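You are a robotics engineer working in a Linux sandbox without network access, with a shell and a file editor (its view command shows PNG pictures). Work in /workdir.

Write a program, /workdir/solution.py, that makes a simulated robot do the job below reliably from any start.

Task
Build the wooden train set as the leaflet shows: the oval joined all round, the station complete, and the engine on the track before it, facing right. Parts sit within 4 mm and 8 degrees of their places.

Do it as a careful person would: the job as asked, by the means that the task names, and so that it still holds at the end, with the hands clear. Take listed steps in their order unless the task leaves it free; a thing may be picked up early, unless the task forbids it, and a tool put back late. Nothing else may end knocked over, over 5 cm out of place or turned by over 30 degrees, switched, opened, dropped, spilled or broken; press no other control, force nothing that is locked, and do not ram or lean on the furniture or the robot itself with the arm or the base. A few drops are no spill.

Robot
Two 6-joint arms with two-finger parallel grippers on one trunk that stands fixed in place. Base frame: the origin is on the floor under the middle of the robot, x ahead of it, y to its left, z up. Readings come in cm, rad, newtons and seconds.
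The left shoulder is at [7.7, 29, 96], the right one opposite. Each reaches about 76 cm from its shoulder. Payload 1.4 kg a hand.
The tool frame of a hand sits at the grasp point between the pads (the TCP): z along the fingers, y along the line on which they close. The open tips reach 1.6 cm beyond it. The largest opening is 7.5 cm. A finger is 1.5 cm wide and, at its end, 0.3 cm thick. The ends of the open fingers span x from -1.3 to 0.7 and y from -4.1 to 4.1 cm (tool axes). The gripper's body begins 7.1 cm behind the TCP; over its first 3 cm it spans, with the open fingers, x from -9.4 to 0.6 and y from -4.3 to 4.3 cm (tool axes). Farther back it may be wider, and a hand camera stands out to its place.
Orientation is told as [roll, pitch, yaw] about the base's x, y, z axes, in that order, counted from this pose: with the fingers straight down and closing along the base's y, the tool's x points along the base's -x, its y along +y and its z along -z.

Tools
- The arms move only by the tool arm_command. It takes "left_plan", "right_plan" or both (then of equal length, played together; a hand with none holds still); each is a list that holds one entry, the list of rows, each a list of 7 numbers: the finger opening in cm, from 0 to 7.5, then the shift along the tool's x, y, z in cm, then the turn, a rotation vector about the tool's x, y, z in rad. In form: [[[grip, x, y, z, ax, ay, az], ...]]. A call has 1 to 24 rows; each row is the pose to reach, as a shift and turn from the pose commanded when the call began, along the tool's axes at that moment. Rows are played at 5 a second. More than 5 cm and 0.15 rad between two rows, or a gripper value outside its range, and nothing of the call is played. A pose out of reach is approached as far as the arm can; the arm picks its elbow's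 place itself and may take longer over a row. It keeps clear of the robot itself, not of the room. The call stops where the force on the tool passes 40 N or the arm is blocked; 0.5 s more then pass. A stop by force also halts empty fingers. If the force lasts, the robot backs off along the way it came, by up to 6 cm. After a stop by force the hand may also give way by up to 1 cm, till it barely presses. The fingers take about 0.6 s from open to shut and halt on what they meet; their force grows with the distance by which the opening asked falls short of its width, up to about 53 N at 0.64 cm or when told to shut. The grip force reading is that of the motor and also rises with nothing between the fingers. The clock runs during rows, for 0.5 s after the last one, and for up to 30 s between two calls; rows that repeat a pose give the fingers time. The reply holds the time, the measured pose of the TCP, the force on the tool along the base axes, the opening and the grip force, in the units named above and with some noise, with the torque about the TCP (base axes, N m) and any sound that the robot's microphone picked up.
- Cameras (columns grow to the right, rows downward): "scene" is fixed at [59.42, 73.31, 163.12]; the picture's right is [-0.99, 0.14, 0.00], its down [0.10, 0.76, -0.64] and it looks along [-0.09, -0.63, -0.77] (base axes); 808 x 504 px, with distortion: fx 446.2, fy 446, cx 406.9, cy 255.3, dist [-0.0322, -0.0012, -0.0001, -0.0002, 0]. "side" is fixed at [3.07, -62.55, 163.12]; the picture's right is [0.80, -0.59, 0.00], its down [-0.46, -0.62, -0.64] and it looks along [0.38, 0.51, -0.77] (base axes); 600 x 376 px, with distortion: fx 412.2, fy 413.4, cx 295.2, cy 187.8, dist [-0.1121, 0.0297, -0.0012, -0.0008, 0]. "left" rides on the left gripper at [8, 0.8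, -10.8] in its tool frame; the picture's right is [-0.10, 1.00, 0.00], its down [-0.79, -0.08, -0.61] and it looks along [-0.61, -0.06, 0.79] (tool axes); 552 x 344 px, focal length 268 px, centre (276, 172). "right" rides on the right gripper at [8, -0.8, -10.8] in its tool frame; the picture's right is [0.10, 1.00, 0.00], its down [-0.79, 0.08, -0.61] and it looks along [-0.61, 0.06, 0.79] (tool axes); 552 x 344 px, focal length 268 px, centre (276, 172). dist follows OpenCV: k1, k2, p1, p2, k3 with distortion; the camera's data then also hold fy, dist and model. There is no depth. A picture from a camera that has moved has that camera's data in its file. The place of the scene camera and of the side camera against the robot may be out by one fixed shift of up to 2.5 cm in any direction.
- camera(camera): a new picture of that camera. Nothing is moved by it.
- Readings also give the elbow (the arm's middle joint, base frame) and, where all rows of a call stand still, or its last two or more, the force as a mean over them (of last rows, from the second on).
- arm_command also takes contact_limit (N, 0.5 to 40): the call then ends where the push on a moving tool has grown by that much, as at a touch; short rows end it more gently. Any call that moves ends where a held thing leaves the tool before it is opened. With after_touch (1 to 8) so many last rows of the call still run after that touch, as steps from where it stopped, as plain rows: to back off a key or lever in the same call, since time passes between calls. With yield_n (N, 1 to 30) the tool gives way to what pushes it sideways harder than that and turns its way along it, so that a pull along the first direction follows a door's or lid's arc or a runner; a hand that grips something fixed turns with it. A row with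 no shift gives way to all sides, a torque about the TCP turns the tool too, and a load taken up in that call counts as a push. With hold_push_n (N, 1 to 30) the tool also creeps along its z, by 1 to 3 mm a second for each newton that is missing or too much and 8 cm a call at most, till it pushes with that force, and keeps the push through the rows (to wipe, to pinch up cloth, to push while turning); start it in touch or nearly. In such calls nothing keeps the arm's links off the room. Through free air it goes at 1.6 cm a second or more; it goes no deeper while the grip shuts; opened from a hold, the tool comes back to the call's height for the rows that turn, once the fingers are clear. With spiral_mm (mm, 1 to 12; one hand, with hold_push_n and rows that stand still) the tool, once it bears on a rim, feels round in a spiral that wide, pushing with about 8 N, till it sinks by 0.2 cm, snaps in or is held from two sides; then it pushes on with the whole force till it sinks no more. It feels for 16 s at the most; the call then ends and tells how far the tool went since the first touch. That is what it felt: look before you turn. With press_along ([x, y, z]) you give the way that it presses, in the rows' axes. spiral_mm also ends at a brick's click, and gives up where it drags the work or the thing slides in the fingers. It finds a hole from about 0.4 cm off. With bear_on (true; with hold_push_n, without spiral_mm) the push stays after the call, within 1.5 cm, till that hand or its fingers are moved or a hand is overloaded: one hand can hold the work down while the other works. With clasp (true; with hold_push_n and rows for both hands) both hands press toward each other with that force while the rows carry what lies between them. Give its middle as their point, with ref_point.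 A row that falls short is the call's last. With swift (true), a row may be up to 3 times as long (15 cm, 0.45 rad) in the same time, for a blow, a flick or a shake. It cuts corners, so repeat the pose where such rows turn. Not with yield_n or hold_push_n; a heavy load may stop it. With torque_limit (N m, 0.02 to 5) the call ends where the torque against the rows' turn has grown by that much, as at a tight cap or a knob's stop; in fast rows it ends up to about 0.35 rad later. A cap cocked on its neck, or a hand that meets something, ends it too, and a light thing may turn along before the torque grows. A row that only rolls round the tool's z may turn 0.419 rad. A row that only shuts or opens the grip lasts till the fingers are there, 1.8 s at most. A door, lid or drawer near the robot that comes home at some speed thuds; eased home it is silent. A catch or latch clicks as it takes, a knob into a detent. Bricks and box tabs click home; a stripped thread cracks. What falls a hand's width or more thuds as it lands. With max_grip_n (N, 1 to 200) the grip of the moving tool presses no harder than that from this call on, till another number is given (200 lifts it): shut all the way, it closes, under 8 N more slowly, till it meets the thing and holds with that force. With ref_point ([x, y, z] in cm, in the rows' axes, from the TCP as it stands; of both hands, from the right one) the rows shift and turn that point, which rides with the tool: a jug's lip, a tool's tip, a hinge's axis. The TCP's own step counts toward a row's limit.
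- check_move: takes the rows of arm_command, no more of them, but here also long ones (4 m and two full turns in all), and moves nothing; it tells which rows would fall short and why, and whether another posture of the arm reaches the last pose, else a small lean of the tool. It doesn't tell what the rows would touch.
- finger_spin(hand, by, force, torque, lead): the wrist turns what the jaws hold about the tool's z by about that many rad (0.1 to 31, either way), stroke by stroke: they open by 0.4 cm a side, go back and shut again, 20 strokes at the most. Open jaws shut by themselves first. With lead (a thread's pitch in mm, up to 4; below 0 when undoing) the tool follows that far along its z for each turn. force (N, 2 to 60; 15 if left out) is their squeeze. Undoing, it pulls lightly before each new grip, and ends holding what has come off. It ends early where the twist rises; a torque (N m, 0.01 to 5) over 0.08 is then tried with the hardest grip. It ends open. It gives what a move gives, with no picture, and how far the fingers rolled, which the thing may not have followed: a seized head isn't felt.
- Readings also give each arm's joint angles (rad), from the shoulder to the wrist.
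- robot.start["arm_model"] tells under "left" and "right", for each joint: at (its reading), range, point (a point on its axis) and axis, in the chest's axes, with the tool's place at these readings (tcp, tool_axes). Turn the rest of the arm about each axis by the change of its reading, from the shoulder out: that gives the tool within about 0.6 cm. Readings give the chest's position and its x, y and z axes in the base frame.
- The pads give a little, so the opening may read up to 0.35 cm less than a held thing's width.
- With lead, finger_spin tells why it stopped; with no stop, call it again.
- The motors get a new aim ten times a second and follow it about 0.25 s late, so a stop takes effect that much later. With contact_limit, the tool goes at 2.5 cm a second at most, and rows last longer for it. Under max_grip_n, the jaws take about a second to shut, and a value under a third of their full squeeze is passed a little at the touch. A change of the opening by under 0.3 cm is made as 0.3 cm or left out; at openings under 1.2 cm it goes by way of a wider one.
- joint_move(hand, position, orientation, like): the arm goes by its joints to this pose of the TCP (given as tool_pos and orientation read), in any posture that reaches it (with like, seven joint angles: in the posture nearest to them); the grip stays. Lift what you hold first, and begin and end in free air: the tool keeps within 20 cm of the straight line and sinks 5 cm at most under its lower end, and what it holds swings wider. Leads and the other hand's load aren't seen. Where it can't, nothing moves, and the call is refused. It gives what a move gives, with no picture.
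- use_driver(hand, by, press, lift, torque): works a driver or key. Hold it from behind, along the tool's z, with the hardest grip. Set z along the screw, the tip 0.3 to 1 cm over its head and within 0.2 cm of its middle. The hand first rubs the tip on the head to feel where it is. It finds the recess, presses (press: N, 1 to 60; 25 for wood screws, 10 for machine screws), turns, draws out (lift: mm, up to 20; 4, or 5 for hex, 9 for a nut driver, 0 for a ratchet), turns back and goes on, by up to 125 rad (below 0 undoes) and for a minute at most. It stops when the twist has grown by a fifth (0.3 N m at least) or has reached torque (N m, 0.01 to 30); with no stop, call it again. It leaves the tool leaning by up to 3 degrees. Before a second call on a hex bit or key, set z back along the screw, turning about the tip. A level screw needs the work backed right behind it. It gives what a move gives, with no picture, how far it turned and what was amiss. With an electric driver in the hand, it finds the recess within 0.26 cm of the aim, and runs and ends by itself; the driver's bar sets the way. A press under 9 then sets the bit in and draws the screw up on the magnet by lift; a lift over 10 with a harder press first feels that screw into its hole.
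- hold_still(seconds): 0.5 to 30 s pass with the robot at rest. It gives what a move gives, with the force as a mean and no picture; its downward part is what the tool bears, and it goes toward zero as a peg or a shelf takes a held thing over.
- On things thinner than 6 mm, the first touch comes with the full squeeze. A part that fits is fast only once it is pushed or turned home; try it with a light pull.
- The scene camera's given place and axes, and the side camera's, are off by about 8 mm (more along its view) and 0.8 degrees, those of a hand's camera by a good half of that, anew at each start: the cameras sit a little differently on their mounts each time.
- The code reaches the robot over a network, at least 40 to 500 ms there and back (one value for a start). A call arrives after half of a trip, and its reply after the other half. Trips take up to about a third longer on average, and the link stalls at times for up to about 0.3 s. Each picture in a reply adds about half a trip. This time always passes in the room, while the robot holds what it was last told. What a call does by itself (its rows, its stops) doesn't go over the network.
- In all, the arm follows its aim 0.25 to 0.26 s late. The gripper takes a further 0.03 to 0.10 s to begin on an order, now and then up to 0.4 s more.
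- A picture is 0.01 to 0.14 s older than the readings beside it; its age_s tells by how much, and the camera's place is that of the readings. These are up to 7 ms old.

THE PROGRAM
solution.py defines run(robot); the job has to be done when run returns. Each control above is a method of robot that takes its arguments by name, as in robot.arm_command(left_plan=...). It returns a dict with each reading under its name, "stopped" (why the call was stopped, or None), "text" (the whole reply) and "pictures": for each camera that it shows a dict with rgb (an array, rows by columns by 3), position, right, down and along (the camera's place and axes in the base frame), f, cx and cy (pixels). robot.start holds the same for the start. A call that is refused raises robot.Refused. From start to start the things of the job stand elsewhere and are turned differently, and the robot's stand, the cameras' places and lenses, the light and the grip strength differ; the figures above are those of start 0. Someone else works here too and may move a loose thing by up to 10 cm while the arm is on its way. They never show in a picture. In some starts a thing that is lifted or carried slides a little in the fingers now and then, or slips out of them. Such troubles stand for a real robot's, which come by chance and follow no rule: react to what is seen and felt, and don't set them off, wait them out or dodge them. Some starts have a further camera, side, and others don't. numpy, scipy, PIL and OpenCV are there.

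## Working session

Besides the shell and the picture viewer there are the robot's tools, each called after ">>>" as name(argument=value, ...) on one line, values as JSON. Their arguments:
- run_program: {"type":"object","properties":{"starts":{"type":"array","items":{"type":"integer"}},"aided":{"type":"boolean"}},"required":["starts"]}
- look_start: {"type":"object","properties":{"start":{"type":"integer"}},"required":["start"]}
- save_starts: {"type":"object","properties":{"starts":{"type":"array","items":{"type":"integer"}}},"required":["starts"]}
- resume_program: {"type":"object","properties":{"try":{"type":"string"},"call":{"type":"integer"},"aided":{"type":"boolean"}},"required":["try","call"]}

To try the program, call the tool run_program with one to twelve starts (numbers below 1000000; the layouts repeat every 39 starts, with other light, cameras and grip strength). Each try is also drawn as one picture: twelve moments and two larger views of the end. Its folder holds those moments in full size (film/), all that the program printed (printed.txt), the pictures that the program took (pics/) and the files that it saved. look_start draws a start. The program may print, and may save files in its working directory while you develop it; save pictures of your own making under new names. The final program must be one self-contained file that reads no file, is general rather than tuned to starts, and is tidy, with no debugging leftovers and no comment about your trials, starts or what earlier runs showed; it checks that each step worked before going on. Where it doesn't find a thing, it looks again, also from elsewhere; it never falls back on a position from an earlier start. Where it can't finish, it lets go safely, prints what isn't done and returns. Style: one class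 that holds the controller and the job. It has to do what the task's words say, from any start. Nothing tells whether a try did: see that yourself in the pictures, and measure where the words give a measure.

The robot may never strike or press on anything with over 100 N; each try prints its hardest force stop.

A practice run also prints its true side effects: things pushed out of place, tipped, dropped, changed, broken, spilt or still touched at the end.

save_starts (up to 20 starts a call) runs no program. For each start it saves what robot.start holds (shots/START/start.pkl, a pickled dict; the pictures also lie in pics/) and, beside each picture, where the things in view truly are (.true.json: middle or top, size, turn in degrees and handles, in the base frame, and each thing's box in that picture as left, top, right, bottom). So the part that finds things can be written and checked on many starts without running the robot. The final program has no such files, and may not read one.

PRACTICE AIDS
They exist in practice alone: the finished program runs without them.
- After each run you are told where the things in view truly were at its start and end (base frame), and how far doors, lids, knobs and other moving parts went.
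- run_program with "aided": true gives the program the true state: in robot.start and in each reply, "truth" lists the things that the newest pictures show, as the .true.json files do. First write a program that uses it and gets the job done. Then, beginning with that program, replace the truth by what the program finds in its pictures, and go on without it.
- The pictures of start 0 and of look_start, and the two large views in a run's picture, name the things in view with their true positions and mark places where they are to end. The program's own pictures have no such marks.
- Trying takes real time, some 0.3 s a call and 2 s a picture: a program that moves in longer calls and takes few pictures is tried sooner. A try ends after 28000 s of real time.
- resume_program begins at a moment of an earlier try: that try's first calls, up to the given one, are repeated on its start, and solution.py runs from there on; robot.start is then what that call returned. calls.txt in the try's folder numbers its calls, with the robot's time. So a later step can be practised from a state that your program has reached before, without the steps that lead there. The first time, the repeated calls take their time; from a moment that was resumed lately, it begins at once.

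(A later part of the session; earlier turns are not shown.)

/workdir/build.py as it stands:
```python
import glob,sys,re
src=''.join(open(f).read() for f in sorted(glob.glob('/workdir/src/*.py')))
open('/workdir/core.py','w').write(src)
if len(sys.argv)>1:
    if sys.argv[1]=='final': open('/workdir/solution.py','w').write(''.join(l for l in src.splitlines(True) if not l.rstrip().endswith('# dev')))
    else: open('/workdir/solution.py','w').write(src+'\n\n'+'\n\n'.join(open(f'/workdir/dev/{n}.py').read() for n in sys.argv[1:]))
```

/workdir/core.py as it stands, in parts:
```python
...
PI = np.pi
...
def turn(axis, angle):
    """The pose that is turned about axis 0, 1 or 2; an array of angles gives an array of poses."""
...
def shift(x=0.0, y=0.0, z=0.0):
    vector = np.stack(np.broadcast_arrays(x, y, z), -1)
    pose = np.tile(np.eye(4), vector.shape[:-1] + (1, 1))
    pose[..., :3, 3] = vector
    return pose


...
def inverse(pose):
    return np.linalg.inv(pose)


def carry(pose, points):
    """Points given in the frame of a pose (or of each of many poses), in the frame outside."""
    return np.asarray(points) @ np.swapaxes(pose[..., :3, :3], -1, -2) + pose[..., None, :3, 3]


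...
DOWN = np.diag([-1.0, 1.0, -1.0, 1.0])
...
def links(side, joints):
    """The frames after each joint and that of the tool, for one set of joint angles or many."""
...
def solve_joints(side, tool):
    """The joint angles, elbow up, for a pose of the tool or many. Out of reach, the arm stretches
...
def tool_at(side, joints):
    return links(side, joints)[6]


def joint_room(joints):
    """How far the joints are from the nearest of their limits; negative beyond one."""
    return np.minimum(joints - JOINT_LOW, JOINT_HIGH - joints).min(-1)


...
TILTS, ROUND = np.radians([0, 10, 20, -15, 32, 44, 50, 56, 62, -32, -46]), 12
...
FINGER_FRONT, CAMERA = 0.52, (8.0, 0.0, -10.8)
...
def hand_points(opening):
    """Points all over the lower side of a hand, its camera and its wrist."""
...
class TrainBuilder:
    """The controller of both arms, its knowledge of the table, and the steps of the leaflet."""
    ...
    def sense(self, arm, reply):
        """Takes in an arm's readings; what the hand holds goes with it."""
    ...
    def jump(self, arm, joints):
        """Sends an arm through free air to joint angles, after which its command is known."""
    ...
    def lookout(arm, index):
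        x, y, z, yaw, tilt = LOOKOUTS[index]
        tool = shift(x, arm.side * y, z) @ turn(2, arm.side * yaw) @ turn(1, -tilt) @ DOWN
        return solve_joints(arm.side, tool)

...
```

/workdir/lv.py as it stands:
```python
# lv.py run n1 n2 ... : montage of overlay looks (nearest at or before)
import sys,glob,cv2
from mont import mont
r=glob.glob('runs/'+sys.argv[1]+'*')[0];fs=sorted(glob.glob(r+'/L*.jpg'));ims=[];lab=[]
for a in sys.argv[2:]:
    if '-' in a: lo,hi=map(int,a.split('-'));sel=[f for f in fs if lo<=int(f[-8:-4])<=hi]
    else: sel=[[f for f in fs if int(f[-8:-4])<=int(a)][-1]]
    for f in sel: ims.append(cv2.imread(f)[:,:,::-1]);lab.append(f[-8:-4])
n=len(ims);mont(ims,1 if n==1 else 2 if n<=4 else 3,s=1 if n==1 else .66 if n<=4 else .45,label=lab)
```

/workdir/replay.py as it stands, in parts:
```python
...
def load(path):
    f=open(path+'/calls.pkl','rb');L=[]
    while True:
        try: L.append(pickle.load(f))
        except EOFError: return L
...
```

View /workdir/v/b.png

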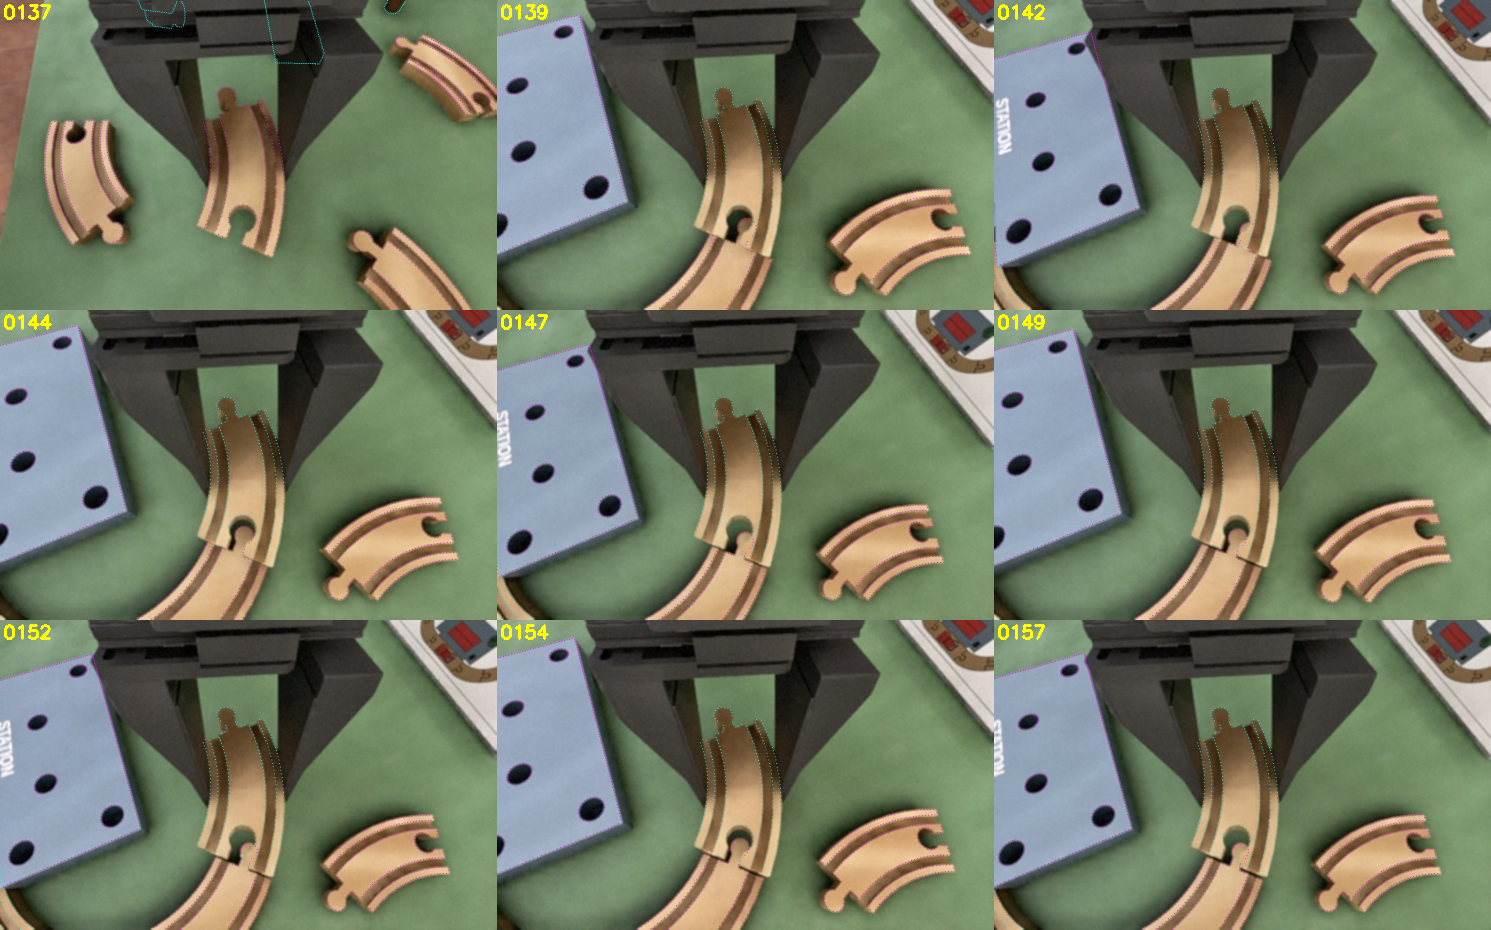

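View /workdir/v/a.png

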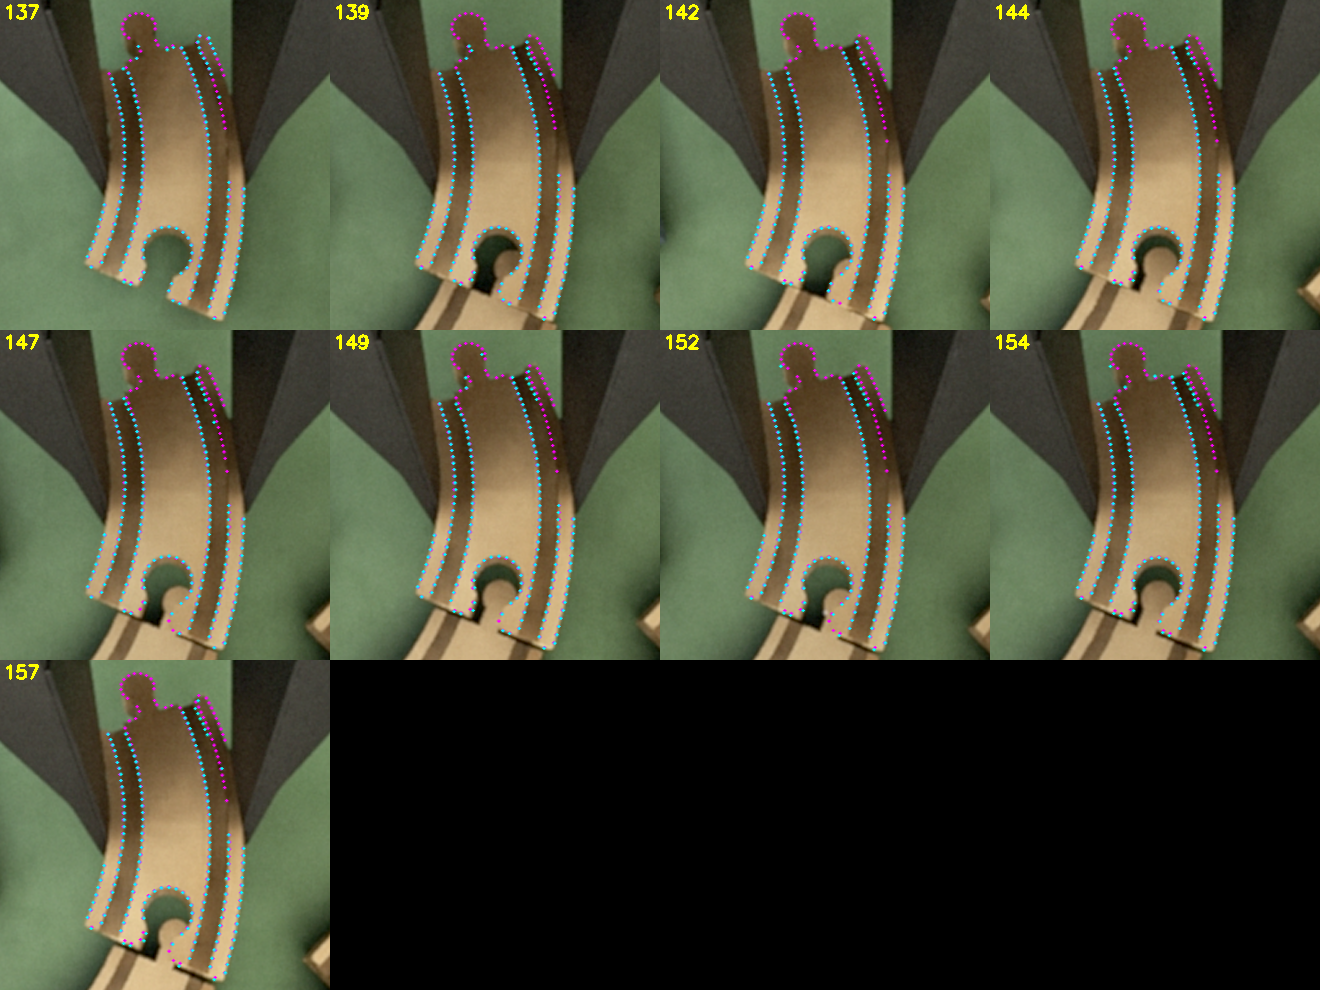

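```bash
cd /workdir && cat > cl.py <<'E'
# cl.py run a b : list calls with aim vs reading
from replay import *
r=glob.glob('runs/'+sys.argv[1]+'*')[0];L=load(r);off=int(open(r+'/off').read()) if os.path.exists(r+'/off') else 0
np.set_printoptions(precision=2,suppress=True,linewidth=170)
for n in range(int(sys.argv[2]),int(sys.argv[3])+1):
    name,kw,rep=L[n-off]
    if name=='camera': print(n,'cam',kw['camera']);continue
    h=kw.get('hand') or [k[:-5] for k in kw if k.endswith('_plan')][0]
    last=np.array(kw[h+'_plan'][0][-1]) if name=='arm_command' else ''
    print(n,name[:5],h[0],len(kw[h+'_plan'][0]) if name=='arm_command' else '',last,'pos',rep[h+'_tool_pos'],'F',rep[h+'_wrist_force'],'q',np.delete(rep[h+'_joint angles'],2),rep['stopped'] or '', rep['text'][:150] if len(sys.argv)>4 else '')
E
python3 cl.py 022_start4 174 200; python3 lv.py 022_start4 175-200
```

```text
174 arm_c r 17 [ 5.4  35.08  7.72 -5.61  0.16 -0.34  0.67] pos [26.28, -35.7, 83.95] F [3.1, -2.4, 0.2] q [-0.34 -0.18  2.56  0.53  1.29 -0.85]  
175 cam right
176 arm_c r 3 [ 5.4   2.33 -0.01  6.17 -0.   -0.   -0.  ] pos [26.27, -35.78, 79.43] F [-0.8, 0.9, 1.4] q [-0.35 -0.02  2.67  0.27  1.29 -0.85]  
177 cam right
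178 arm_c r 1 [ 5.4   0.16 -0.07  0.43  0.   -0.    0.  ] pos [26.18, -35.72, 79.32] F [0.0, -0.3, -0.5] q [-0.35 -0.02  2.67  0.27  1.29 -0.85]  
179 arm_c r 3 [ 5.4  -2.37 -0.   -5.93  0.01 -0.   -0.  ] pos [26.18, -35.7, 85.4] F [2.7, -0.8, -1.2] q [-0.35 -0.22  2.53  0.61  1.29 -0.84]  
180 joint r   pos [26.17, -35.71, 85.41] F [0.4, 0.0, 0.2] q [-0.35 -0.22  2.53  0.61  1.29 -0.84]  
181 cam right
182 arm_c r 3 [ 5.4   0.54 -0.11  1.53 -0.    0.    0.  ] pos [26.32, -35.74, 83.86] F [-0.3, -0.1, 1.1] q [-0.35 -0.17  2.56  0.53  1.29 -0.84]  
183 cam right
184 arm_c r 3 [ 5.4   2.42 -0.03  6.03 -0.    0.    0.  ] pos [26.29, -35.77, 79.28] F [-0.6, 0.9, 1.1] q [-0.35 -0.01  2.66  0.27  1.29 -0.85]  
185 cam right
186 arm_c r 1 [ 5.4   0.17 -0.01  0.47 -0.   -0.   -0.  ] pos [26.29, -35.76, 79.28] F [0.6, 1.0, 2.0] q [-0.35 -0.01  2.66  0.27  1.29 -0.85]  
187 arm_c r 1 [ 5.4  -0.01 -0.    0.    0.   -0.   -0.  ] pos [26.29, -35.76, 79.28] F [-0.1, -0.5, 0.8] q [-0.35 -0.01  2.66  0.27  1.29 -0.85]  
188 arm_c r 1 [ 5.4  -0.01 -0.    0.    0.   -0.   -0.  ] pos [26.28, -35.76, 79.28] F [-0.2, 0.5, 0.4] q [-0.35 -0.01  2.66  0.27  1.29 -0.85]  
189 arm_c r 4 [ 5.4  -3.44 -0.05 -8.21  0.01 -0.01 -0.  ] pos [26.45, -35.71, 87.81] F [-1.5, 1.1, -1.7] q [-0.34 -0.26  2.45  0.73  1.29 -0.84]  
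190 joint r   pos [26.45, -35.67, 87.8] F [0.4, -1.1, -0.1] q [-0.34 -0.26  2.45  0.73  1.29 -0.84]  
191 cam right
192 arm_c r 3 [ 5.4   1.65  0.13  3.77 -0.01  0.    0.  ] pos [26.35, -35.69, 83.89] F [1.0, -1.8, 1.0] q [-0.34 -0.17  2.56  0.53  1.29 -0.84]  
193 cam right
194 arm_c r 3 [ 5.4   2.33 -0.08  6.02 -0.   -0.   -0.  ] pos [26.24, -35.66, 79.33] F [-0.6, -0.2, 0.2] q [-0.34 -0.02  2.67  0.27  1.29 -0.85]  
195 cam right
196 arm_c r 1 [ 5.4   0.26 -0.03  0.45  0.    0.    0.  ] pos [26.23, -35.66, 79.33] F [0.5, -0.9, 1.4] q [-0.34 -0.02  2.67  0.27  1.29 -0.85]  
197 arm_c r 3 [ 5.4  -2.36 -0.01 -5.89  0.01 -0.01 -0.  ] pos [26.18, -35.59, 85.43] F [0.2, -0.3, -2.7] q [-0.34 -0.22  2.52  0.62  1.29 -0.84]  
198 joint r   pos [26.17, -35.59, 85.41] F [0.4, -0.8, -1.0] q [-0.34 -0.22  2.52  0.61  1.29 -0.84]  
199 cam right
200 arm_c r 3 [ 5.4   0.61 -0.15  1.56  0.   -0.    0.  ] pos [26.33, -35.66, 83.87] F [-0.7, -0.6, 1.2] q [-0.34 -0.17  2.56  0.53  1.29 -0.84]  
```

View /workdir/v/a.png

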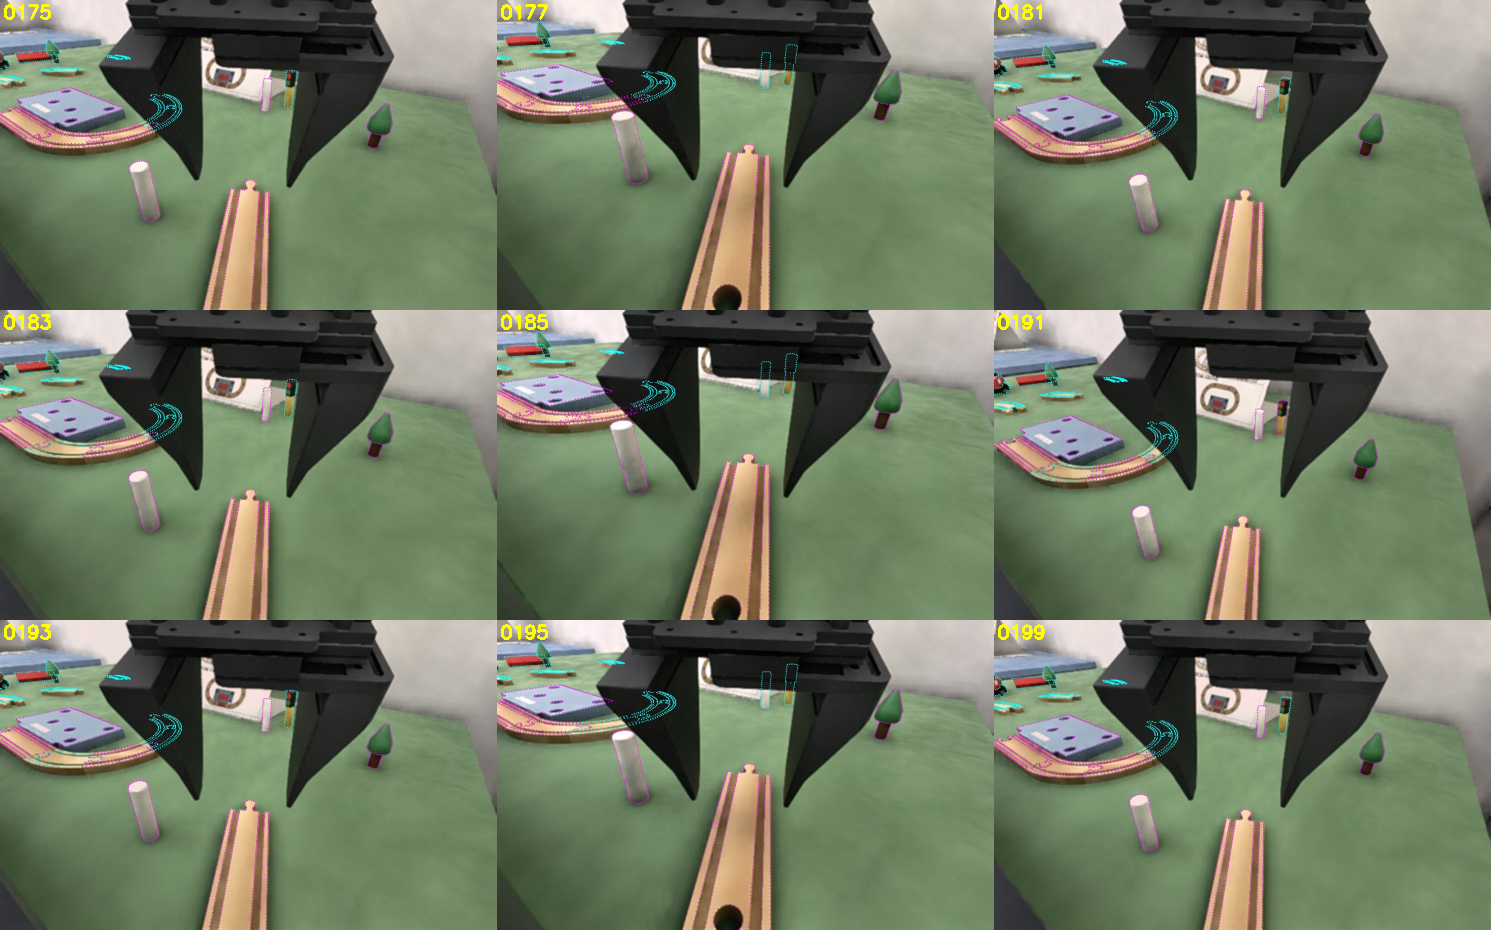

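```bash
cd /workdir && python3 - <<'E'
from replay import *
L=load('runs/022_start4')
for n in (176,178,186): print(n,L[n][2]['text'][:900],'\n',[k for k in L[n][2]])
import glob,collections
c=collections.Counter()
for r in sorted(glob.glob('runs/02[012]*')):
    for name,kw,rep in load(r)[1:]:
        if name!='camera':
            t=rep['text'].split('time_s')[0][:160]
            import re
            c[re.sub(r'[-\d.]+','#',t)]+=1
for k,v in c.most_common(12): print(v,repr(k))
E
```

```text
176 time_s: 204.4
left_tool_pos: [25.09, 41.22, 94.98]
left_orientation: [0.004, -0.002, 0.003]
left_wrist_force: [0.0, -0.6, 0.4]
left_moment: [0.05, 0.01, 0.02]
left_width: 5.4
left_grip_force: 0.1
left_joint angles: [-0.443, -0.04, 0.0, 1.984, 1.194, 1.573, -0.442]
left_elbow: [6.9, 30.4, 122.39]
right_tool_pos: [26.27, -35.78, 79.43]
right_orientation: [0.012, -0.361, 0.531]
right_wrist_force: [-0.8, 0.9, 1.4]
right_moment: [-0.01, 0.02, -0.05]
right_width: 5.38
right_grip_force: 0.1
right_joint angles: [-0.347, -0.023, 0.0, 2.665, 0.272, 1.288, -0.848]
right_elbow: [7.29, -30.49, 122.41]
right hand out of reach, approached as far as the arm can: row 3 (row 3: the arm would meet the robot's body; short by 1.9 cm and 0.0 rad)
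right joints allow a turn about the tool's z of: [2.443, -1.222]
chest position: [-0.02, 0.0, 95.99]
chest axes: [[1.0, 0.0, 0.0], [0.0, 1.0, 0.0], [0.0, 0.0, 1.0]] 
 ['stopped', 'text', 'time_s', 'left_tool_pos', 'left_orientation', 'left_wrist_force', 'left_moment', 'left_width', 'left_grip_force', 'left_joint angles', 'left_elbow', 'right_tool_pos', 'right_orientation', 'right_wrist_force', 'right_moment', 'right_width', 'right_grip_force', 'right_joint angles', 'right_elbow', 'right hand out of reach, approached as far as the arm can', "right joints allow a turn about the tool's z of", 'chest position', 'chest axes', 'pictures']
178 time_s: 205.5
left_tool_pos: [25.09, 41.21, 94.98]
left_orientation: [0.004, -0.002, 0.003]
left_wrist_force: [0.8, -0.2, -0.2]
left_moment: [0.02, 0.01, 0.0]
left_width: 5.4
left_grip_force: 0.0
left_joint angles: [-0.443, -0.04, 0.0, 1.984, 1.194, 1.573, -0.442]
left_elbow: [6.9, 30.4, 122.39]
right_tool_pos: [26.18, -35.72, 79.32]
right_orientation: [0.016, -0.356, 0.53]
right_wrist_force: [0.0, -0.3, -0.5]
right_moment: [0.01, 0.0, -0.01]
right_width: 5.38
right_grip_force: 0.1
right_joint angles: [-0.346, -0.017, 0.0, 2.665, 0.272, 1.288, -0.848]
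right_elbow: [7.51, -30.5, 122.4]
right hand out of reach, approached as far as the arm can: row 1 (row 1: the arm would meet the robot's body; short by 0.4 cm and 0.0 rad)
right joints allow a turn about the tool's z of: [2.443, -1.222]
chest position: [-0.02, 0.0, 95.99]
chest axes: [[1.0, 0.0, 0.0], [0.0, 1.0, 0.0], [0.0, 0.0, 1.0]] 
 ['stopped', 'text', 'time_s', 'left_tool_pos', 'left_orientation', 'left_wrist_force', 'left_moment', 'left_width', 'left_grip_force', 'left_joint angles', 'left_elbow', 'right_tool_pos', 'right_orientation', 'right_wrist_force', 'right_moment', 'right_width', 'right_grip_force', 'right_joint angles', 'right_elbow', 'right hand out of reach, approached as far as the arm can', "right joints allow a turn about the tool's z of", 'chest position', 'chest axes', 'pictures']
186 time_s: 212.0
left_tool_pos: [25.09, 41.21, 94.99]
left_orientation: [0.004, -0.002, 0.002]
left_wrist_force: [0.6, -0.8, -0.8]
left_moment: [0.04, -0.02, 0.02]
left_width: 5.4
left_grip_force: 0.0
left_joint angles: [-0.443, -0.04, 0.0, 1.984, 1.194, 1.573, -0.442]
left_elbow: [6.9, 30.4, 122.39]
right_tool_pos: [26.29, -35.76, 79.28]
right_orientation: [0.016, -0.358, 0.529]
right_wrist_force: [0.6, 1.0, 2.0]
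right_moment: [0.02, 0.02, 0.0]
right_width: 5.38
right_grip_force: 0.0
right_joint angles: [-0.346, -0.012, 0.0, 2.662, 0.269, 1.288, -0.846]
right_elbow: [7.58, -30.6, 122.41]
right hand out of reach, approached as far as the arm can: row 1 (row 1: the arm would meet the robot's body; short by 0.5 cm and 0.0 rad)
right joints allow a turn about the tool's z of: [2.443, -1.222]
chest position: [-0.02, 0.0, 95.99]
chest axes: [[1.0, 0.0, 0.0], [0.0, 1.0, 0.0], [0.0, 0.0, 1.0]] 
 ['stopped', 'text', 'time_s', 'left_tool_pos', 'left_orientation', 'left_wrist_force', 'left_moment', 'left_width', 'left_grip_force', 'left_joint angles', 'left_elbow', 'right_tool_pos', 'right_orientation', 'right_wrist_force', 'right_moment', 'right_width', 'right_grip_force', 'right_joint angles', 'right_elbow', 'right hand out of reach, approached as far as the arm can', "right joints allow a turn about the tool's z of", 'chest position', 'chest axes', 'pictures']
1568 ''
```

```bash
cd /workdir && cat > dev/e3.py <<'E'
def run(robot):
    import pickle
    b=TrainBuilder(robot);out=[];rng=np.random.default_rng(int(abs(robot.start['left_tool_pos'][0]*1000)))
    for arm in b.arms:
        b.sense(arm,robot.start);b.jump(arm,b.lookout(arm,0))
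    for arm in b.arms:
        k=0
        while k<250:
            x,y,z=rng.uniform((14,-10,1.5),(40,58,14));yaw=rng.uniform(-PI,PI);tilt=rng.choice(TILTS[:7]) if rng.random()<.7 else 0
            T=shift(x,arm.side*y,z)@turn(2,yaw)@turn(1,-tilt)@DOWN;q=solve_joints(arm.side,T)
            if joint_room(q)<.05 or carry(T,hand_points(5.4))[:,0].min()>20: continue
            k+=1;s=inverse(tool_at(arm.side,arm.aim))@T
            try: r=robot.check_move(**{arm.name+'_plan':[[[5.4,*s[:3,3].tolist(),*Rotation.from_matrix(s[:3,:3]).as_rotvec().tolist()]]]})
            except robot.Refused as e: r=dict(text='REF '+str(e))
            out.append((arm.side,T,q,r['text']))
            if k<3: print(r)
    pickle.dump(out,open('chk.pkl','wb'))
E
python3 build.py e3; for s in 9 1 2; do echo == $s; grep -v -E "hover|settle|grip |lifted|home|after" runs/022_start$s/log.txt | tail -32 | cut -c1-150; done
```

```text
== 9
[28 t=50] step 0 station [30.05 12.73] 0.31 True
Trying again: the fingers did not close on the station as they should
[40 t=67] step 0 station [30.05 12.7 ] 0.31 True
  [52] down station l d=[-0.6  1.6  0.7] rot=[ 0.2  0.1 -0.1] q=0.98 w=4.29
[55 t=86] step 1 curve [26.38 -9.69] 1.44 True
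[78 t=114] step 2 curve [ 38.41 -16.48] 0.9 True
[105 t=154] step 3 curve [45.49 -4.57] 1.37 False
  [117] down curve r d=[-1.6  0.1 -0.3] rot=[ 0.1 -0.1  0.1] q=0.93 w=3.95
[120 t=179] step 3 curve [44.5  -2.86] 0.43 True
[143 t=211] step 4 curve [32.58 41.56] 1.04 True
[167 t=250] aside post [47.14  6.4 ] 1.36
  [181] down post l d=[ 0.9  1.2 -0.1] rot=[-0.1 -0.2 -0.1] q=1.00 w=1.37
[184 t=272] step 5 straight [ 33.43 -29.64] 1.45 True
[211 t=311] aside roof [51.94 18.52] 1.55
  [225] down roof l d=[-3.2 -0.5  1.1] rot=[ 0.1  0.5 -0.1] q=0.77 w=4.14
[228 t=340] step 6 curve [57.8  35.37] 1.58 True
[252 t=378] step 7 curve [ 49.7  -14.47] 2.53 True
[274 t=407] doubt 4 [44.14 -5.07  0.  ]
[277 t=414] doubt 4 [44.14 -5.07  0.  ]
[280 t=422] step 4 curve [43.43 29.82] 1.69 True
Trying again: the curve does not go into its seat
[323 t=493] step 4 curve [43.63 -5.37] 1.35 True
Trying again: the curve does not go into its seat
[354 t=536] step 4 curve [43.62 -5.35] 1.36 True
Trying again: the curve does not go into its seat
[385 t=582] step 4 curve [43.73 -5.17] 1.38 True
Trying again: the curve does not go into its seat
[416 t=631] aside curve [43.8  -5.18] 1.48
  [420] down curve l d=[-2.4  0.2 -0.2] rot=[-0.1  0.1  0.3] q=0.94 w=3.91
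[424 t=649] END sta 0.0/0.0/0, cur 1.2/-0.1/0, cur 0.9/-0.1/0, cur 0.7/-0.1/1, CURVE, str 8.1/0.1/1, cur 0.4/0.1/0, cur 1.0/0.1/0, CURVE, CURVE, ENGIN
== 1
[47 t=66] doubt 1 [71.42 31.9   0.73]
[49 t=69] step 1 curve [41.29 37.58] 1.15 True
[72 t=99] step 2 curve [ 40.91 -16.64] 0.85 True
[96 t=128] step 3 curve [ 49.93 -25.17] 0.82 True
[120 t=152] step 4 curve [ 56.22 -13.98] 1.19 True
[152 t=184] step 5 straight [ 37.22 -38.06] 3.46 False
  [165] down straight r d=[ 0.1  0.5 -0.4] rot=[0.1 0.1 0.1] q=0.97 w=3.9
[168 t=205] step 5 straight [ 37.44 -38.76] 2.89 True
[201 t=246] step 6 curve [50.55 24.85] 1.19 False
  [215] down curve l d=[-2.   0.1 -0.9] rot=[ 0.1  0.2 -0. ] q=0.94 w=3.97
[218 t=267] step 6 curve [50.78 24.96] 0.43 True
[243 t=294] step 7 curve [32.88 39.79] 0.3 True
[267 t=321] step 8 curve [ 30.03 -20.07] 2.33 True
[289 t=348] touch up 3 0.38
Trying again: the curve is not where it was expected
[296 t=357] touch up 1 1.39
[314 t=377] step 9 curve [58.88 35.57] 2.31 True
[343 t=421] END sta 0.0/0.0/0, cur 1.2/0.0/0, cur 1.0/0.1/1, cur 0.7/0.0/0, cur 1.0/0.1/0, str 1.3/0.2/0, cur 2.0/0.2/1, cur 0.4/0.2/0, cur 1.1/0.1/0,
[343 t=421] step 10 engine [38.2  51.44] 0.79 False
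  [358] down engine l d=[-0.8 -1.  -1.2] rot=[-0.3  0.3  0.1] q=0.94 w=2.72
[361 t=444] step 10 engine [38.09 51.39] 0.37 True
[381 t=472] step 11 signal [ 70.1  -21.98] 3.26 True
Trying again: the right arm was stopped: None
[416 t=511] step 11 signal [33.09 -1.6 ] 1.61 True
Trying again: the right arm was stopped: None
[424 t=519] step 11 signal [33.19 -1.44] 1.61 True
Trying again: the right arm was stopped: None
[430 t=524] step 11 signal [33.04 -1.42] 1.61 True
Trying again: the right arm was stopped: None
[436 t=529] aside signal [33.05 -1.58] 1.08
  [439] down signal r d=[-0.3 -1.2 -0.1] rot=[ 0.   0.1 -0.1] q=0.95 w=1.41
[443 t=543] END STATION, cur 1.9/0.0/0, cur 1.3/0.1/1, cur 0.4/-0.0/0, cur 1.6/0.1/2, str 0.9/0.2/0, cur 1.9/0.2/1, CURVE, CURVE, cur 1.7/0.1/0, eng 0
== 2
[571 t=1021] search ['signal'] [48. 18.  0.]
[574 t=1029] search ['signal'] [48. 36.  0.]
[576 t=1034] search ['signal'] [48. 54.  0.]
[578 t=1037] search ['signal'] [ 66. -54.   0.]
[581 t=1044] search ['signal'] [ 66. -36.   0.]
[583 t=1048] search ['signal'] [ 66. -18.   0.]
[585 t=1052] search ['signal'] [66. 18.  0.]
[588 t=1060] search ['signal'] [66. 36.  0.]
[590 t=1064] search ['signal'] [66. 54.  0.]
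Trying again: the signal is not to be found
[595 t=1073] search ['signal'] [ 28. -54.   0.]
[598 t=1080] search ['signal'] [ 28. -36.   0.]
[600 t=1084] search ['signal'] [ 28. -18.   0.]
[602 t=1088] search ['signal'] [28.  0.  0.]
[605 t=1097] search ['signal'] [28. 18.  0.]
[607 t=1100] search ['signal'] [28. 36.  0.]
[609 t=1104] search ['signal'] [28. 54.  0.]
[611 t=1107] search ['signal'] [ 48. -54.   0.]
[614 t=1114] search ['signal'] [ 48. -36.   0.]
[616 t=1118] search ['signal'] [ 48. -18.   0.]
[619 t=1125] search ['signal'] [48.  0.  0.]
[621 t=1128] search ['signal'] [48. 18.  0.]
[624 t=1136] search ['signal'] [48. 36.  0.]
[626 t=1139] search ['signal'] [48. 54.  0.]
[628 t=1145] search ['signal'] [ 66. -54.   0.]
[631 t=1153] search ['signal'] [ 66. -36.   0.]
[633 t=1156] search ['signal'] [ 66. -18.   0.]
[635 t=1160] search ['signal'] [66. 18.  0.]
[638 t=1168] search ['signal'] [66. 36.  0.]
[640 t=1174] search ['signal'] [66. 54.  0.]
Trying again: the signal is not to be found
[647 t=1189] END sta 0.0/0.0/0, cur 0.8/0.1/0, cur 0.8/-0.0/0, cur 1.9/-0.1/0, cur 0.8/-0.1/0, str 0.4/-0.1/0, cur 0.5/-0.0/0, cur 0.7/-0.0/0, cur 0.3
```

>>> run_program(starts=[1,2,3,4])

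```text
start 1: the program ran to its end; ended at 69 s after 502 calls; force stops 0; side effects: none; picture: runs/023_start1/film.png
truly, at the start (base frame, cm): toy station middle [43.5, 7.3, 74.9], turned -91.0 degrees; curved track middle [57.8, -14.4, 74.6], turned -3.0 degrees; curved track middle [50.7, -25.3, 74.6], turned 91.0 degrees; curved track middle [42.3, -17.7, 74.6], turned -98.0 degrees; curved track middle [31.4, -21.1, 74.6], turned -98.0 degrees; straight track middle [37.5, -38.1, 74.6], turned 144.0 degrees; curved track middle [60.7, 35.1, 74.6], turned 12.0 degrees; curved track middle [52.0, 24.7, 74.6], turned 40.0 degrees; curved track middle [42.3, 37.4, 74.6], turned 92.0 degrees; curved track middle [34.5, 38.6, 74.6], turned -101.0 degrees; toy engine middle [39.7, 50.6, 76.6], turned -111.0 degrees; roof post middle [55.2, 2.7, 77.0], turned 38.0 degrees; roof post middle [44.6, -26.2, 77.0], turned -5.0 degrees; toy signal middle [71.1, -22.7, 77.5], turned -124.0 degrees; toy tree middle [50.1, 34.4, 77.3], turned -11.0 degrees; toy tree middle [67.1, -32.0, 77.3], turned 50.0 degrees
truly, at the end (base frame, cm): toy station middle [43.5, 7.3, 74.9], turned -91.0 degrees; curved track middle [57.8, -14.4, 74.6], turned -3.0 degrees; curved track middle [50.7, -25.3, 74.6], turned 91.0 degrees; curved track middle [42.3, -17.7, 74.6], turned -98.0 degrees; curved track middle [31.4, -21.1, 74.6], turned -98.0 degrees; straight track middle [37.5, -38.1, 74.6], turned 144.0 degrees; curved track middle [60.7, 35.1, 74.6], turned 12.0 degrees; curved track middle [52.0, 24.7, 74.6], turned 40.0 degrees; curved track middle [42.3, 37.4, 74.6], turned 92.0 degrees; curved track middle [34.5, 38.6, 74.6], turned -101.0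 degrees; toy engine middle [39.7, 50.6, 76.6], turned -111.0 degrees; roof post middle [55.2, 2.7, 77.0], turned 38.0 degrees; roof post middle [44.6, -26.2, 77.0], turned -5.0 degrees; toy signal middle [71.1, -22.7, 77.5], turned -124.0 degrees; toy tree middle [50.1, 34.4, 77.3], turned -11.0 degrees; toy tree middle [67.1, -32.0, 77.3], turned 50.0 degrees
{'stopped': None, 'text': 'every row is in reach', 'every row is in reach': '', 'pictures': {}}
{'stopped': None, 'text': 'every row is in reach', 'every row is in reach': '', 'pictures': {}}
{'stopped': None, 'text': 'every row is in reach', 'every row is in reach': '', 'pictures': {}}
{'stopped': None, 'text': 'every row is in reach', 'every row is in reach': '', 'pictures': {}}

start 2: the program ran to its end; ended at 233 s after 502 calls; force stops 0; side effects: none; picture: runs/023_start2/film.png
truly, at the start (base frame, cm): toy station middle [40.0, 4.1, 74.9], turned -137.0 degrees; curved track middle [55.3, -18.4, 74.6], turned -57.0 degrees; curved track middle [46.0, -18.3, 74.6], turned 92.0 degrees; curved track middle [37.0, -20.5, 74.6], turned -91.0 degrees; curved track middle [30.4, -14.7, 74.6], turned -95.0 degrees; straight track middle [39.5, -35.2, 74.6], turned -17.0 degrees; curved track middle [48.1, 29.1, 74.6], turned -69.0 degrees; curved track middle [51.1, 43.9, 74.6], turned 177.0 degrees; curved track middle [37.6, 38.4, 74.6], turned 83.0 degrees; curved track middle [30.0, 25.4, 74.6], turned -110.0 degrees; toy engine middle [26.3, 53.6, 76.6], turned -74.0 degrees; roof post middle [39.4, -47.9, 77.0], turned -147.0 degrees; roof post middle [58.1, -31.6, 77.0], turned -18.0 degrees; toy signal middle [52.1, -35.1, 77.5], turned -121.0 degrees; toy tree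 middle [38.9, 22.5, 77.3], turned 67.0 degrees; toy tree middle [34.8, -43.2, 77.3], turned -161.0 degrees
truly, at the end (base frame, cm): toy station middle [40.0, 4.1, 74.9], turned -137.0 degrees; curved track middle [55.3, -18.4, 74.6], turned -57.0 degrees; curved track middle [46.0, -18.3, 74.6], turned 92.0 degrees; curved track middle [37.0, -20.5, 74.6], turned -91.0 degrees; curved track middle [30.4, -14.7, 74.6], turned -95.0 degrees; straight track middle [39.5, -35.2, 74.6], turned -17.0 degrees; curved track middle [48.1, 29.1, 74.6], turned -69.0 degrees; curved track middle [51.1, 43.9, 74.6], turned 177.0 degrees; curved track middle [37.6, 38.4, 74.6], turned 83.0 degrees; curved track middle [30.0, 25.4, 74.6], turned -110.0 degrees; toy engine middle [26.3, 53.6, 76.6], turned -74.0 degrees; roof post middle [39.4, -47.9, 77.0], turned -147.0 degrees; roof post middle [58.1, -31.6, 77.0], turned -18.0 degrees; toy signal middle [52.1, -35.1, 77.5], turned -121.0 degrees; toy tree middle [38.9, 22.5, 77.3], turned 67.0 degrees; toy tree middle [34.8, -43.2, 77.3], turned -161.0 degrees
{'stopped': None, 'text': 'every row is in reach', 'every row is in reach': '', 'pictures': {}}
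{'stopped': None, 'text': 'every row is in reach', 'every row is in reach': '', 'pictures': {}}
{'stopped': None, 'text': "right hand would fall short: row 1 (row 1: the arm would meet the robot's body; short by 4.1 cm and 0.593 rad; no clear posture reaches the last pose from here)", 'right hand would fall short': "row 1 (row 1: the arm would meet the robot's body; short by 4.1 cm and 0.593 rad; no clear posture reaches the last pose from here)", 'pictures': {}}
{'stopped': None, 'text': 'every row is in reach', 'every row is in reach': '', 'pictures': {}}

start 3: the program ran to its end; ended at 93 s after 502 calls; force stops 0; side effects: none; picture: runs/023_start3/film.png
truly, at the start (base frame, cm): toy station middle [39.0, -1.8, 74.9], turned 30.0 degrees; curved track middle [51.9, -16.5, 74.6], turned 178.0 degrees; curved track middle [48.7, -25.8, 74.6], turned 83.0 degrees; curved track middle [39.6, -19.6, 74.6], turned -73.0 degrees; curved track middle [27.4, -20.0, 74.6], turned -108.0 degrees; straight track middle [34.6, -42.7, 74.6], turned -2.0 degrees; curved track middle [55.7, 34.5, 74.6], turned 112.0 degrees; curved track middle [45.7, 19.2, 74.6], turned 107.0 degrees; curved track middle [36.7, 28.6, 74.6], turned 84.0 degrees; curved track middle [26.7, 30.7, 74.6], turned -77.0 degrees; toy engine middle [33.6, 47.5, 76.6], turned 71.0 degrees; roof post middle [35.9, -52.0, 77.0], turned -144.0 degrees; roof post middle [60.2, -38.2, 77.0], turned 112.0 degrees; toy signal middle [46.1, -44.5, 77.5], turned -99.0 degrees; toy tree middle [55.4, 43.8, 77.3], turned 87.0 degrees; toy tree middle [67.7, -27.2, 77.3], turned -72.0 degrees
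truly, at the end (base frame, cm): toy station middle [39.0, -1.8, 74.9], turned 30.0 degrees; curved track middle [51.9, -16.5, 74.6], turned 178.0 degrees; curved track middle [48.7, -25.8, 74.6], turned 83.0 degrees; curved track middle [39.6, -19.6, 74.6], turned -73.0 degrees; curved track middle [27.4, -20.0, 74.6], turned -108.0 degrees; straight track middle [34.6, -42.7, 74.6], turned -2.0 degrees; curved track middle [55.7, 34.5, 74.6], turned 112.0 degrees; curved track middle [45.7, 19.2, 74.6], turned 107.0 degrees; curved track middle [36.7, 28.6, 74.6], turned 84.0 degrees; curved track middle [26.7, 30.7, 74.6], turned -77.0 degrees; toy engine middle [33.6, 47.5, 76.6], turned 71.0 degrees; roof post middle [35.9, -52.0, 77.0], turned -144.0 degrees; roof post middle [60.2, -38.2, 77.0], turned 112.0 degrees; toy signal middle [46.1, -44.5, 77.5], turned -99.0 degrees; toy tree middle [55.4, 43.8, 77.3], turned 87.0 degrees; toy tree middle [67.7, -27.2, 77.3], turned -72.0 degrees
{'stopped': None, 'text': 'every row is in reach', 'every row is in reach': '', 'pictures': {}}
{'stopped': None, 'text': 'every row is in reach', 'every row is in reach': '', 'pictures': {}}
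{'stopped': None, 'text': 'every row is in reach', 'every row is in reach': '', 'pictures': {}}
{'stopped': None, 'text': 'every row is in reach', 'every row is in reach': '', 'pictures': {}}

start 4: the program ran to its end; ended at 59 s after 502 calls; force stops 0; side effects: none; picture: runs/023_start4/film.png
truly, at the start (base frame, cm): toy station middle [40.1, 17.5, 74.9], turned -167.0 degrees; curved track middle [38.8, -0.4, 74.6], turned 67.0 degrees; curved track middle [48.2, -11.8, 74.6], turned 172.0 degrees; curved track middle [36.8, -21.5, 74.6], turned 111.0 degrees; curved track middle [23.2, -11.6, 74.6], turned -76.0 degrees; straight track middle [27.3, -35.2, 74.6], turned 29.0 degrees; curved track middle [62.9, 39.0, 74.6], turned 87.0 degrees; curved track middle [44.5, 34.6, 74.6], turned -60.0 degrees; curved track middle [32.3, 35.0, 74.6], turned 102.0 degrees; curved track middle [20.8, 35.5, 74.6], turned -91.0 degrees; toy engine middle [36.6, 53.0, 76.6], turned 61.0 degrees; roof post middle [55.5, -21.1, 77.0], turned 85.0 degrees; toy signal middle [60.4, -23.5, 77.5], turned -105.0 degrees; toy tree middle [49.4, 50.2, 77.3], turned -31.0 degrees; toy tree middle [53.2, -41.0, 77.3], turned -139.0 degrees; station roof middle [47.3, 58.4, 75.3], turned 168.0 degrees
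truly, at the end (base frame, cm): toy station middle [40.1, 17.5, 74.9], turned -167.0 degrees; curved track middle [38.8, -0.4, 74.6], turned 67.0 degrees; curved track middle [48.2, -11.8, 74.6], turned 172.0 degrees; curved track middle [36.8, -21.5, 74.6], turned 111.0 degrees; curved track middle [23.2, -11.6, 74.6], turned -76.0 degrees; straight track middle [27.3, -35.2, 74.6], turned 29.0 degrees; curved track middle [62.9, 39.0, 74.6], turned 87.0 degrees; curved track middle [44.5, 34.6, 74.6], turned -60.0 degrees; curved track middle [32.3, 35.0, 74.6], turned 102.0 degrees; curved track middle [20.8, 35.5, 74.6], turned -91.0 degrees; toy engine middle [36.6, 53.0, 76.6], turned 61.0 degrees; roof post middle [55.5, -21.1, 77.0], turned 85.0 degrees; roof post middle [25.4, -25.9, 77.0], turned 176.0 degrees; toy signal middle [60.4, -23.5, 77.5], turned -105.0 degrees; toy tree middle [49.4, 50.2, 77.3], turned -31.0 degrees; toy tree middle [53.2, -41.0, 77.3], turned -139.0 degrees
{'stopped': None, 'text': 'every row is in reach', 'every row is in reach': '', 'pictures': {}}
{'stopped': None, 'text': 'every row is in reach', 'every row is in reach': '', 'pictures': {}}
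{'stopped': None, 'text': "right hand would fall short: row 1 (row 1: the arm would meet the robot's body; short by 5.2 cm and 0.524 rad; no clear posture reaches the last pose from here)", 'right hand would fall short': "row 1 (row 1: the arm would meet the robot's body; short by 5.2 cm and 0.524 rad; no clear posture reaches the last pose from here)", 'pictures': {}}
{'stopped': None, 'text': 'every row is in reach', 'every row is in reach': '', 'pictures': {}}
```

```bash
cd /workdir && cat > t21.py <<'E'
from replay import *
import re,collections
D=[d for r in sorted(glob.glob('runs/023*')) for d in pickle.load(open(r+'/chk.pkl','rb'))]
print(collections.Counter(re.sub(r'[-\d.]+','#',d[3])[:110] for d in D).most_common(8))
bad=np.array(['body' in d[3] for d in D]);ok=np.array(['every' in d[3] for d in D])
T=np.array([d[1] for d in D]);side=np.array([d[0] for d in D]);Q=np.array([d[2] for d in D])
cam=carry(T,[CAMERA])[:,0];wr=carry(T,[[-4.4,0,-16.6]])[:,0];el=np.array([links(d[0],d[2])[3][:3,3] for d in D])
im=np.full((900,1500,3),255,'u1')
for k,(P,n) in enumerate(((cam,'cam'),(wr,'wrist'))):
  for j,(a,b) in enumerate(((0,1),(0,2))):
    for i in range(len(D)):
        p=P[i]*[1,side[i],1];c=(0,160,0) if ok[i] else (255,0,0) if bad[i] else (0,0,255)
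        cv2.circle(im,(int(20+k*400+p[a]*10),int(j*600+(500-p[b]*8 if j==0 else 290-p[b]*8))),2,c,-1)
for i in range(len(D)):
    c=(0,160,0) if ok[i] else (255,0,0) if bad[i] else (0,0,255)
    cv2.circle(im,(int(900+(Q[i,2]-1.5)*350),int(450-Q[i,3]*250)),2,c,-1)
cv2.imwrite('v/a.png',im[:,:,::-1])
E
python3 t21.py
```

```text
[('every row is in reach', 1187), ("left hand would fall short: row # (row #: the arm would meet the robot's body; short by # cm and # rad; no cle", 395), ("right hand would fall short: row # (row #: the arm would meet the robot's body; short by # cm and # rad; no cl", 360), ("right hand would fall short: row # (row #: the arm would meet the robot's body; short by # cm and # rad; anoth", 23), ("left hand would fall short: row # (row #: the arm would meet the robot's body; short by # cm and # rad; anothe", 22), ('left hand would fall short: row # (row #: joint # at its end (# is at the shoulder); short by # cm and # rad; ', 7), ('right hand would fall short: row # (row #: joint # at its end (# is at the shoulder); short by # cm and # rad;', 6)]
```

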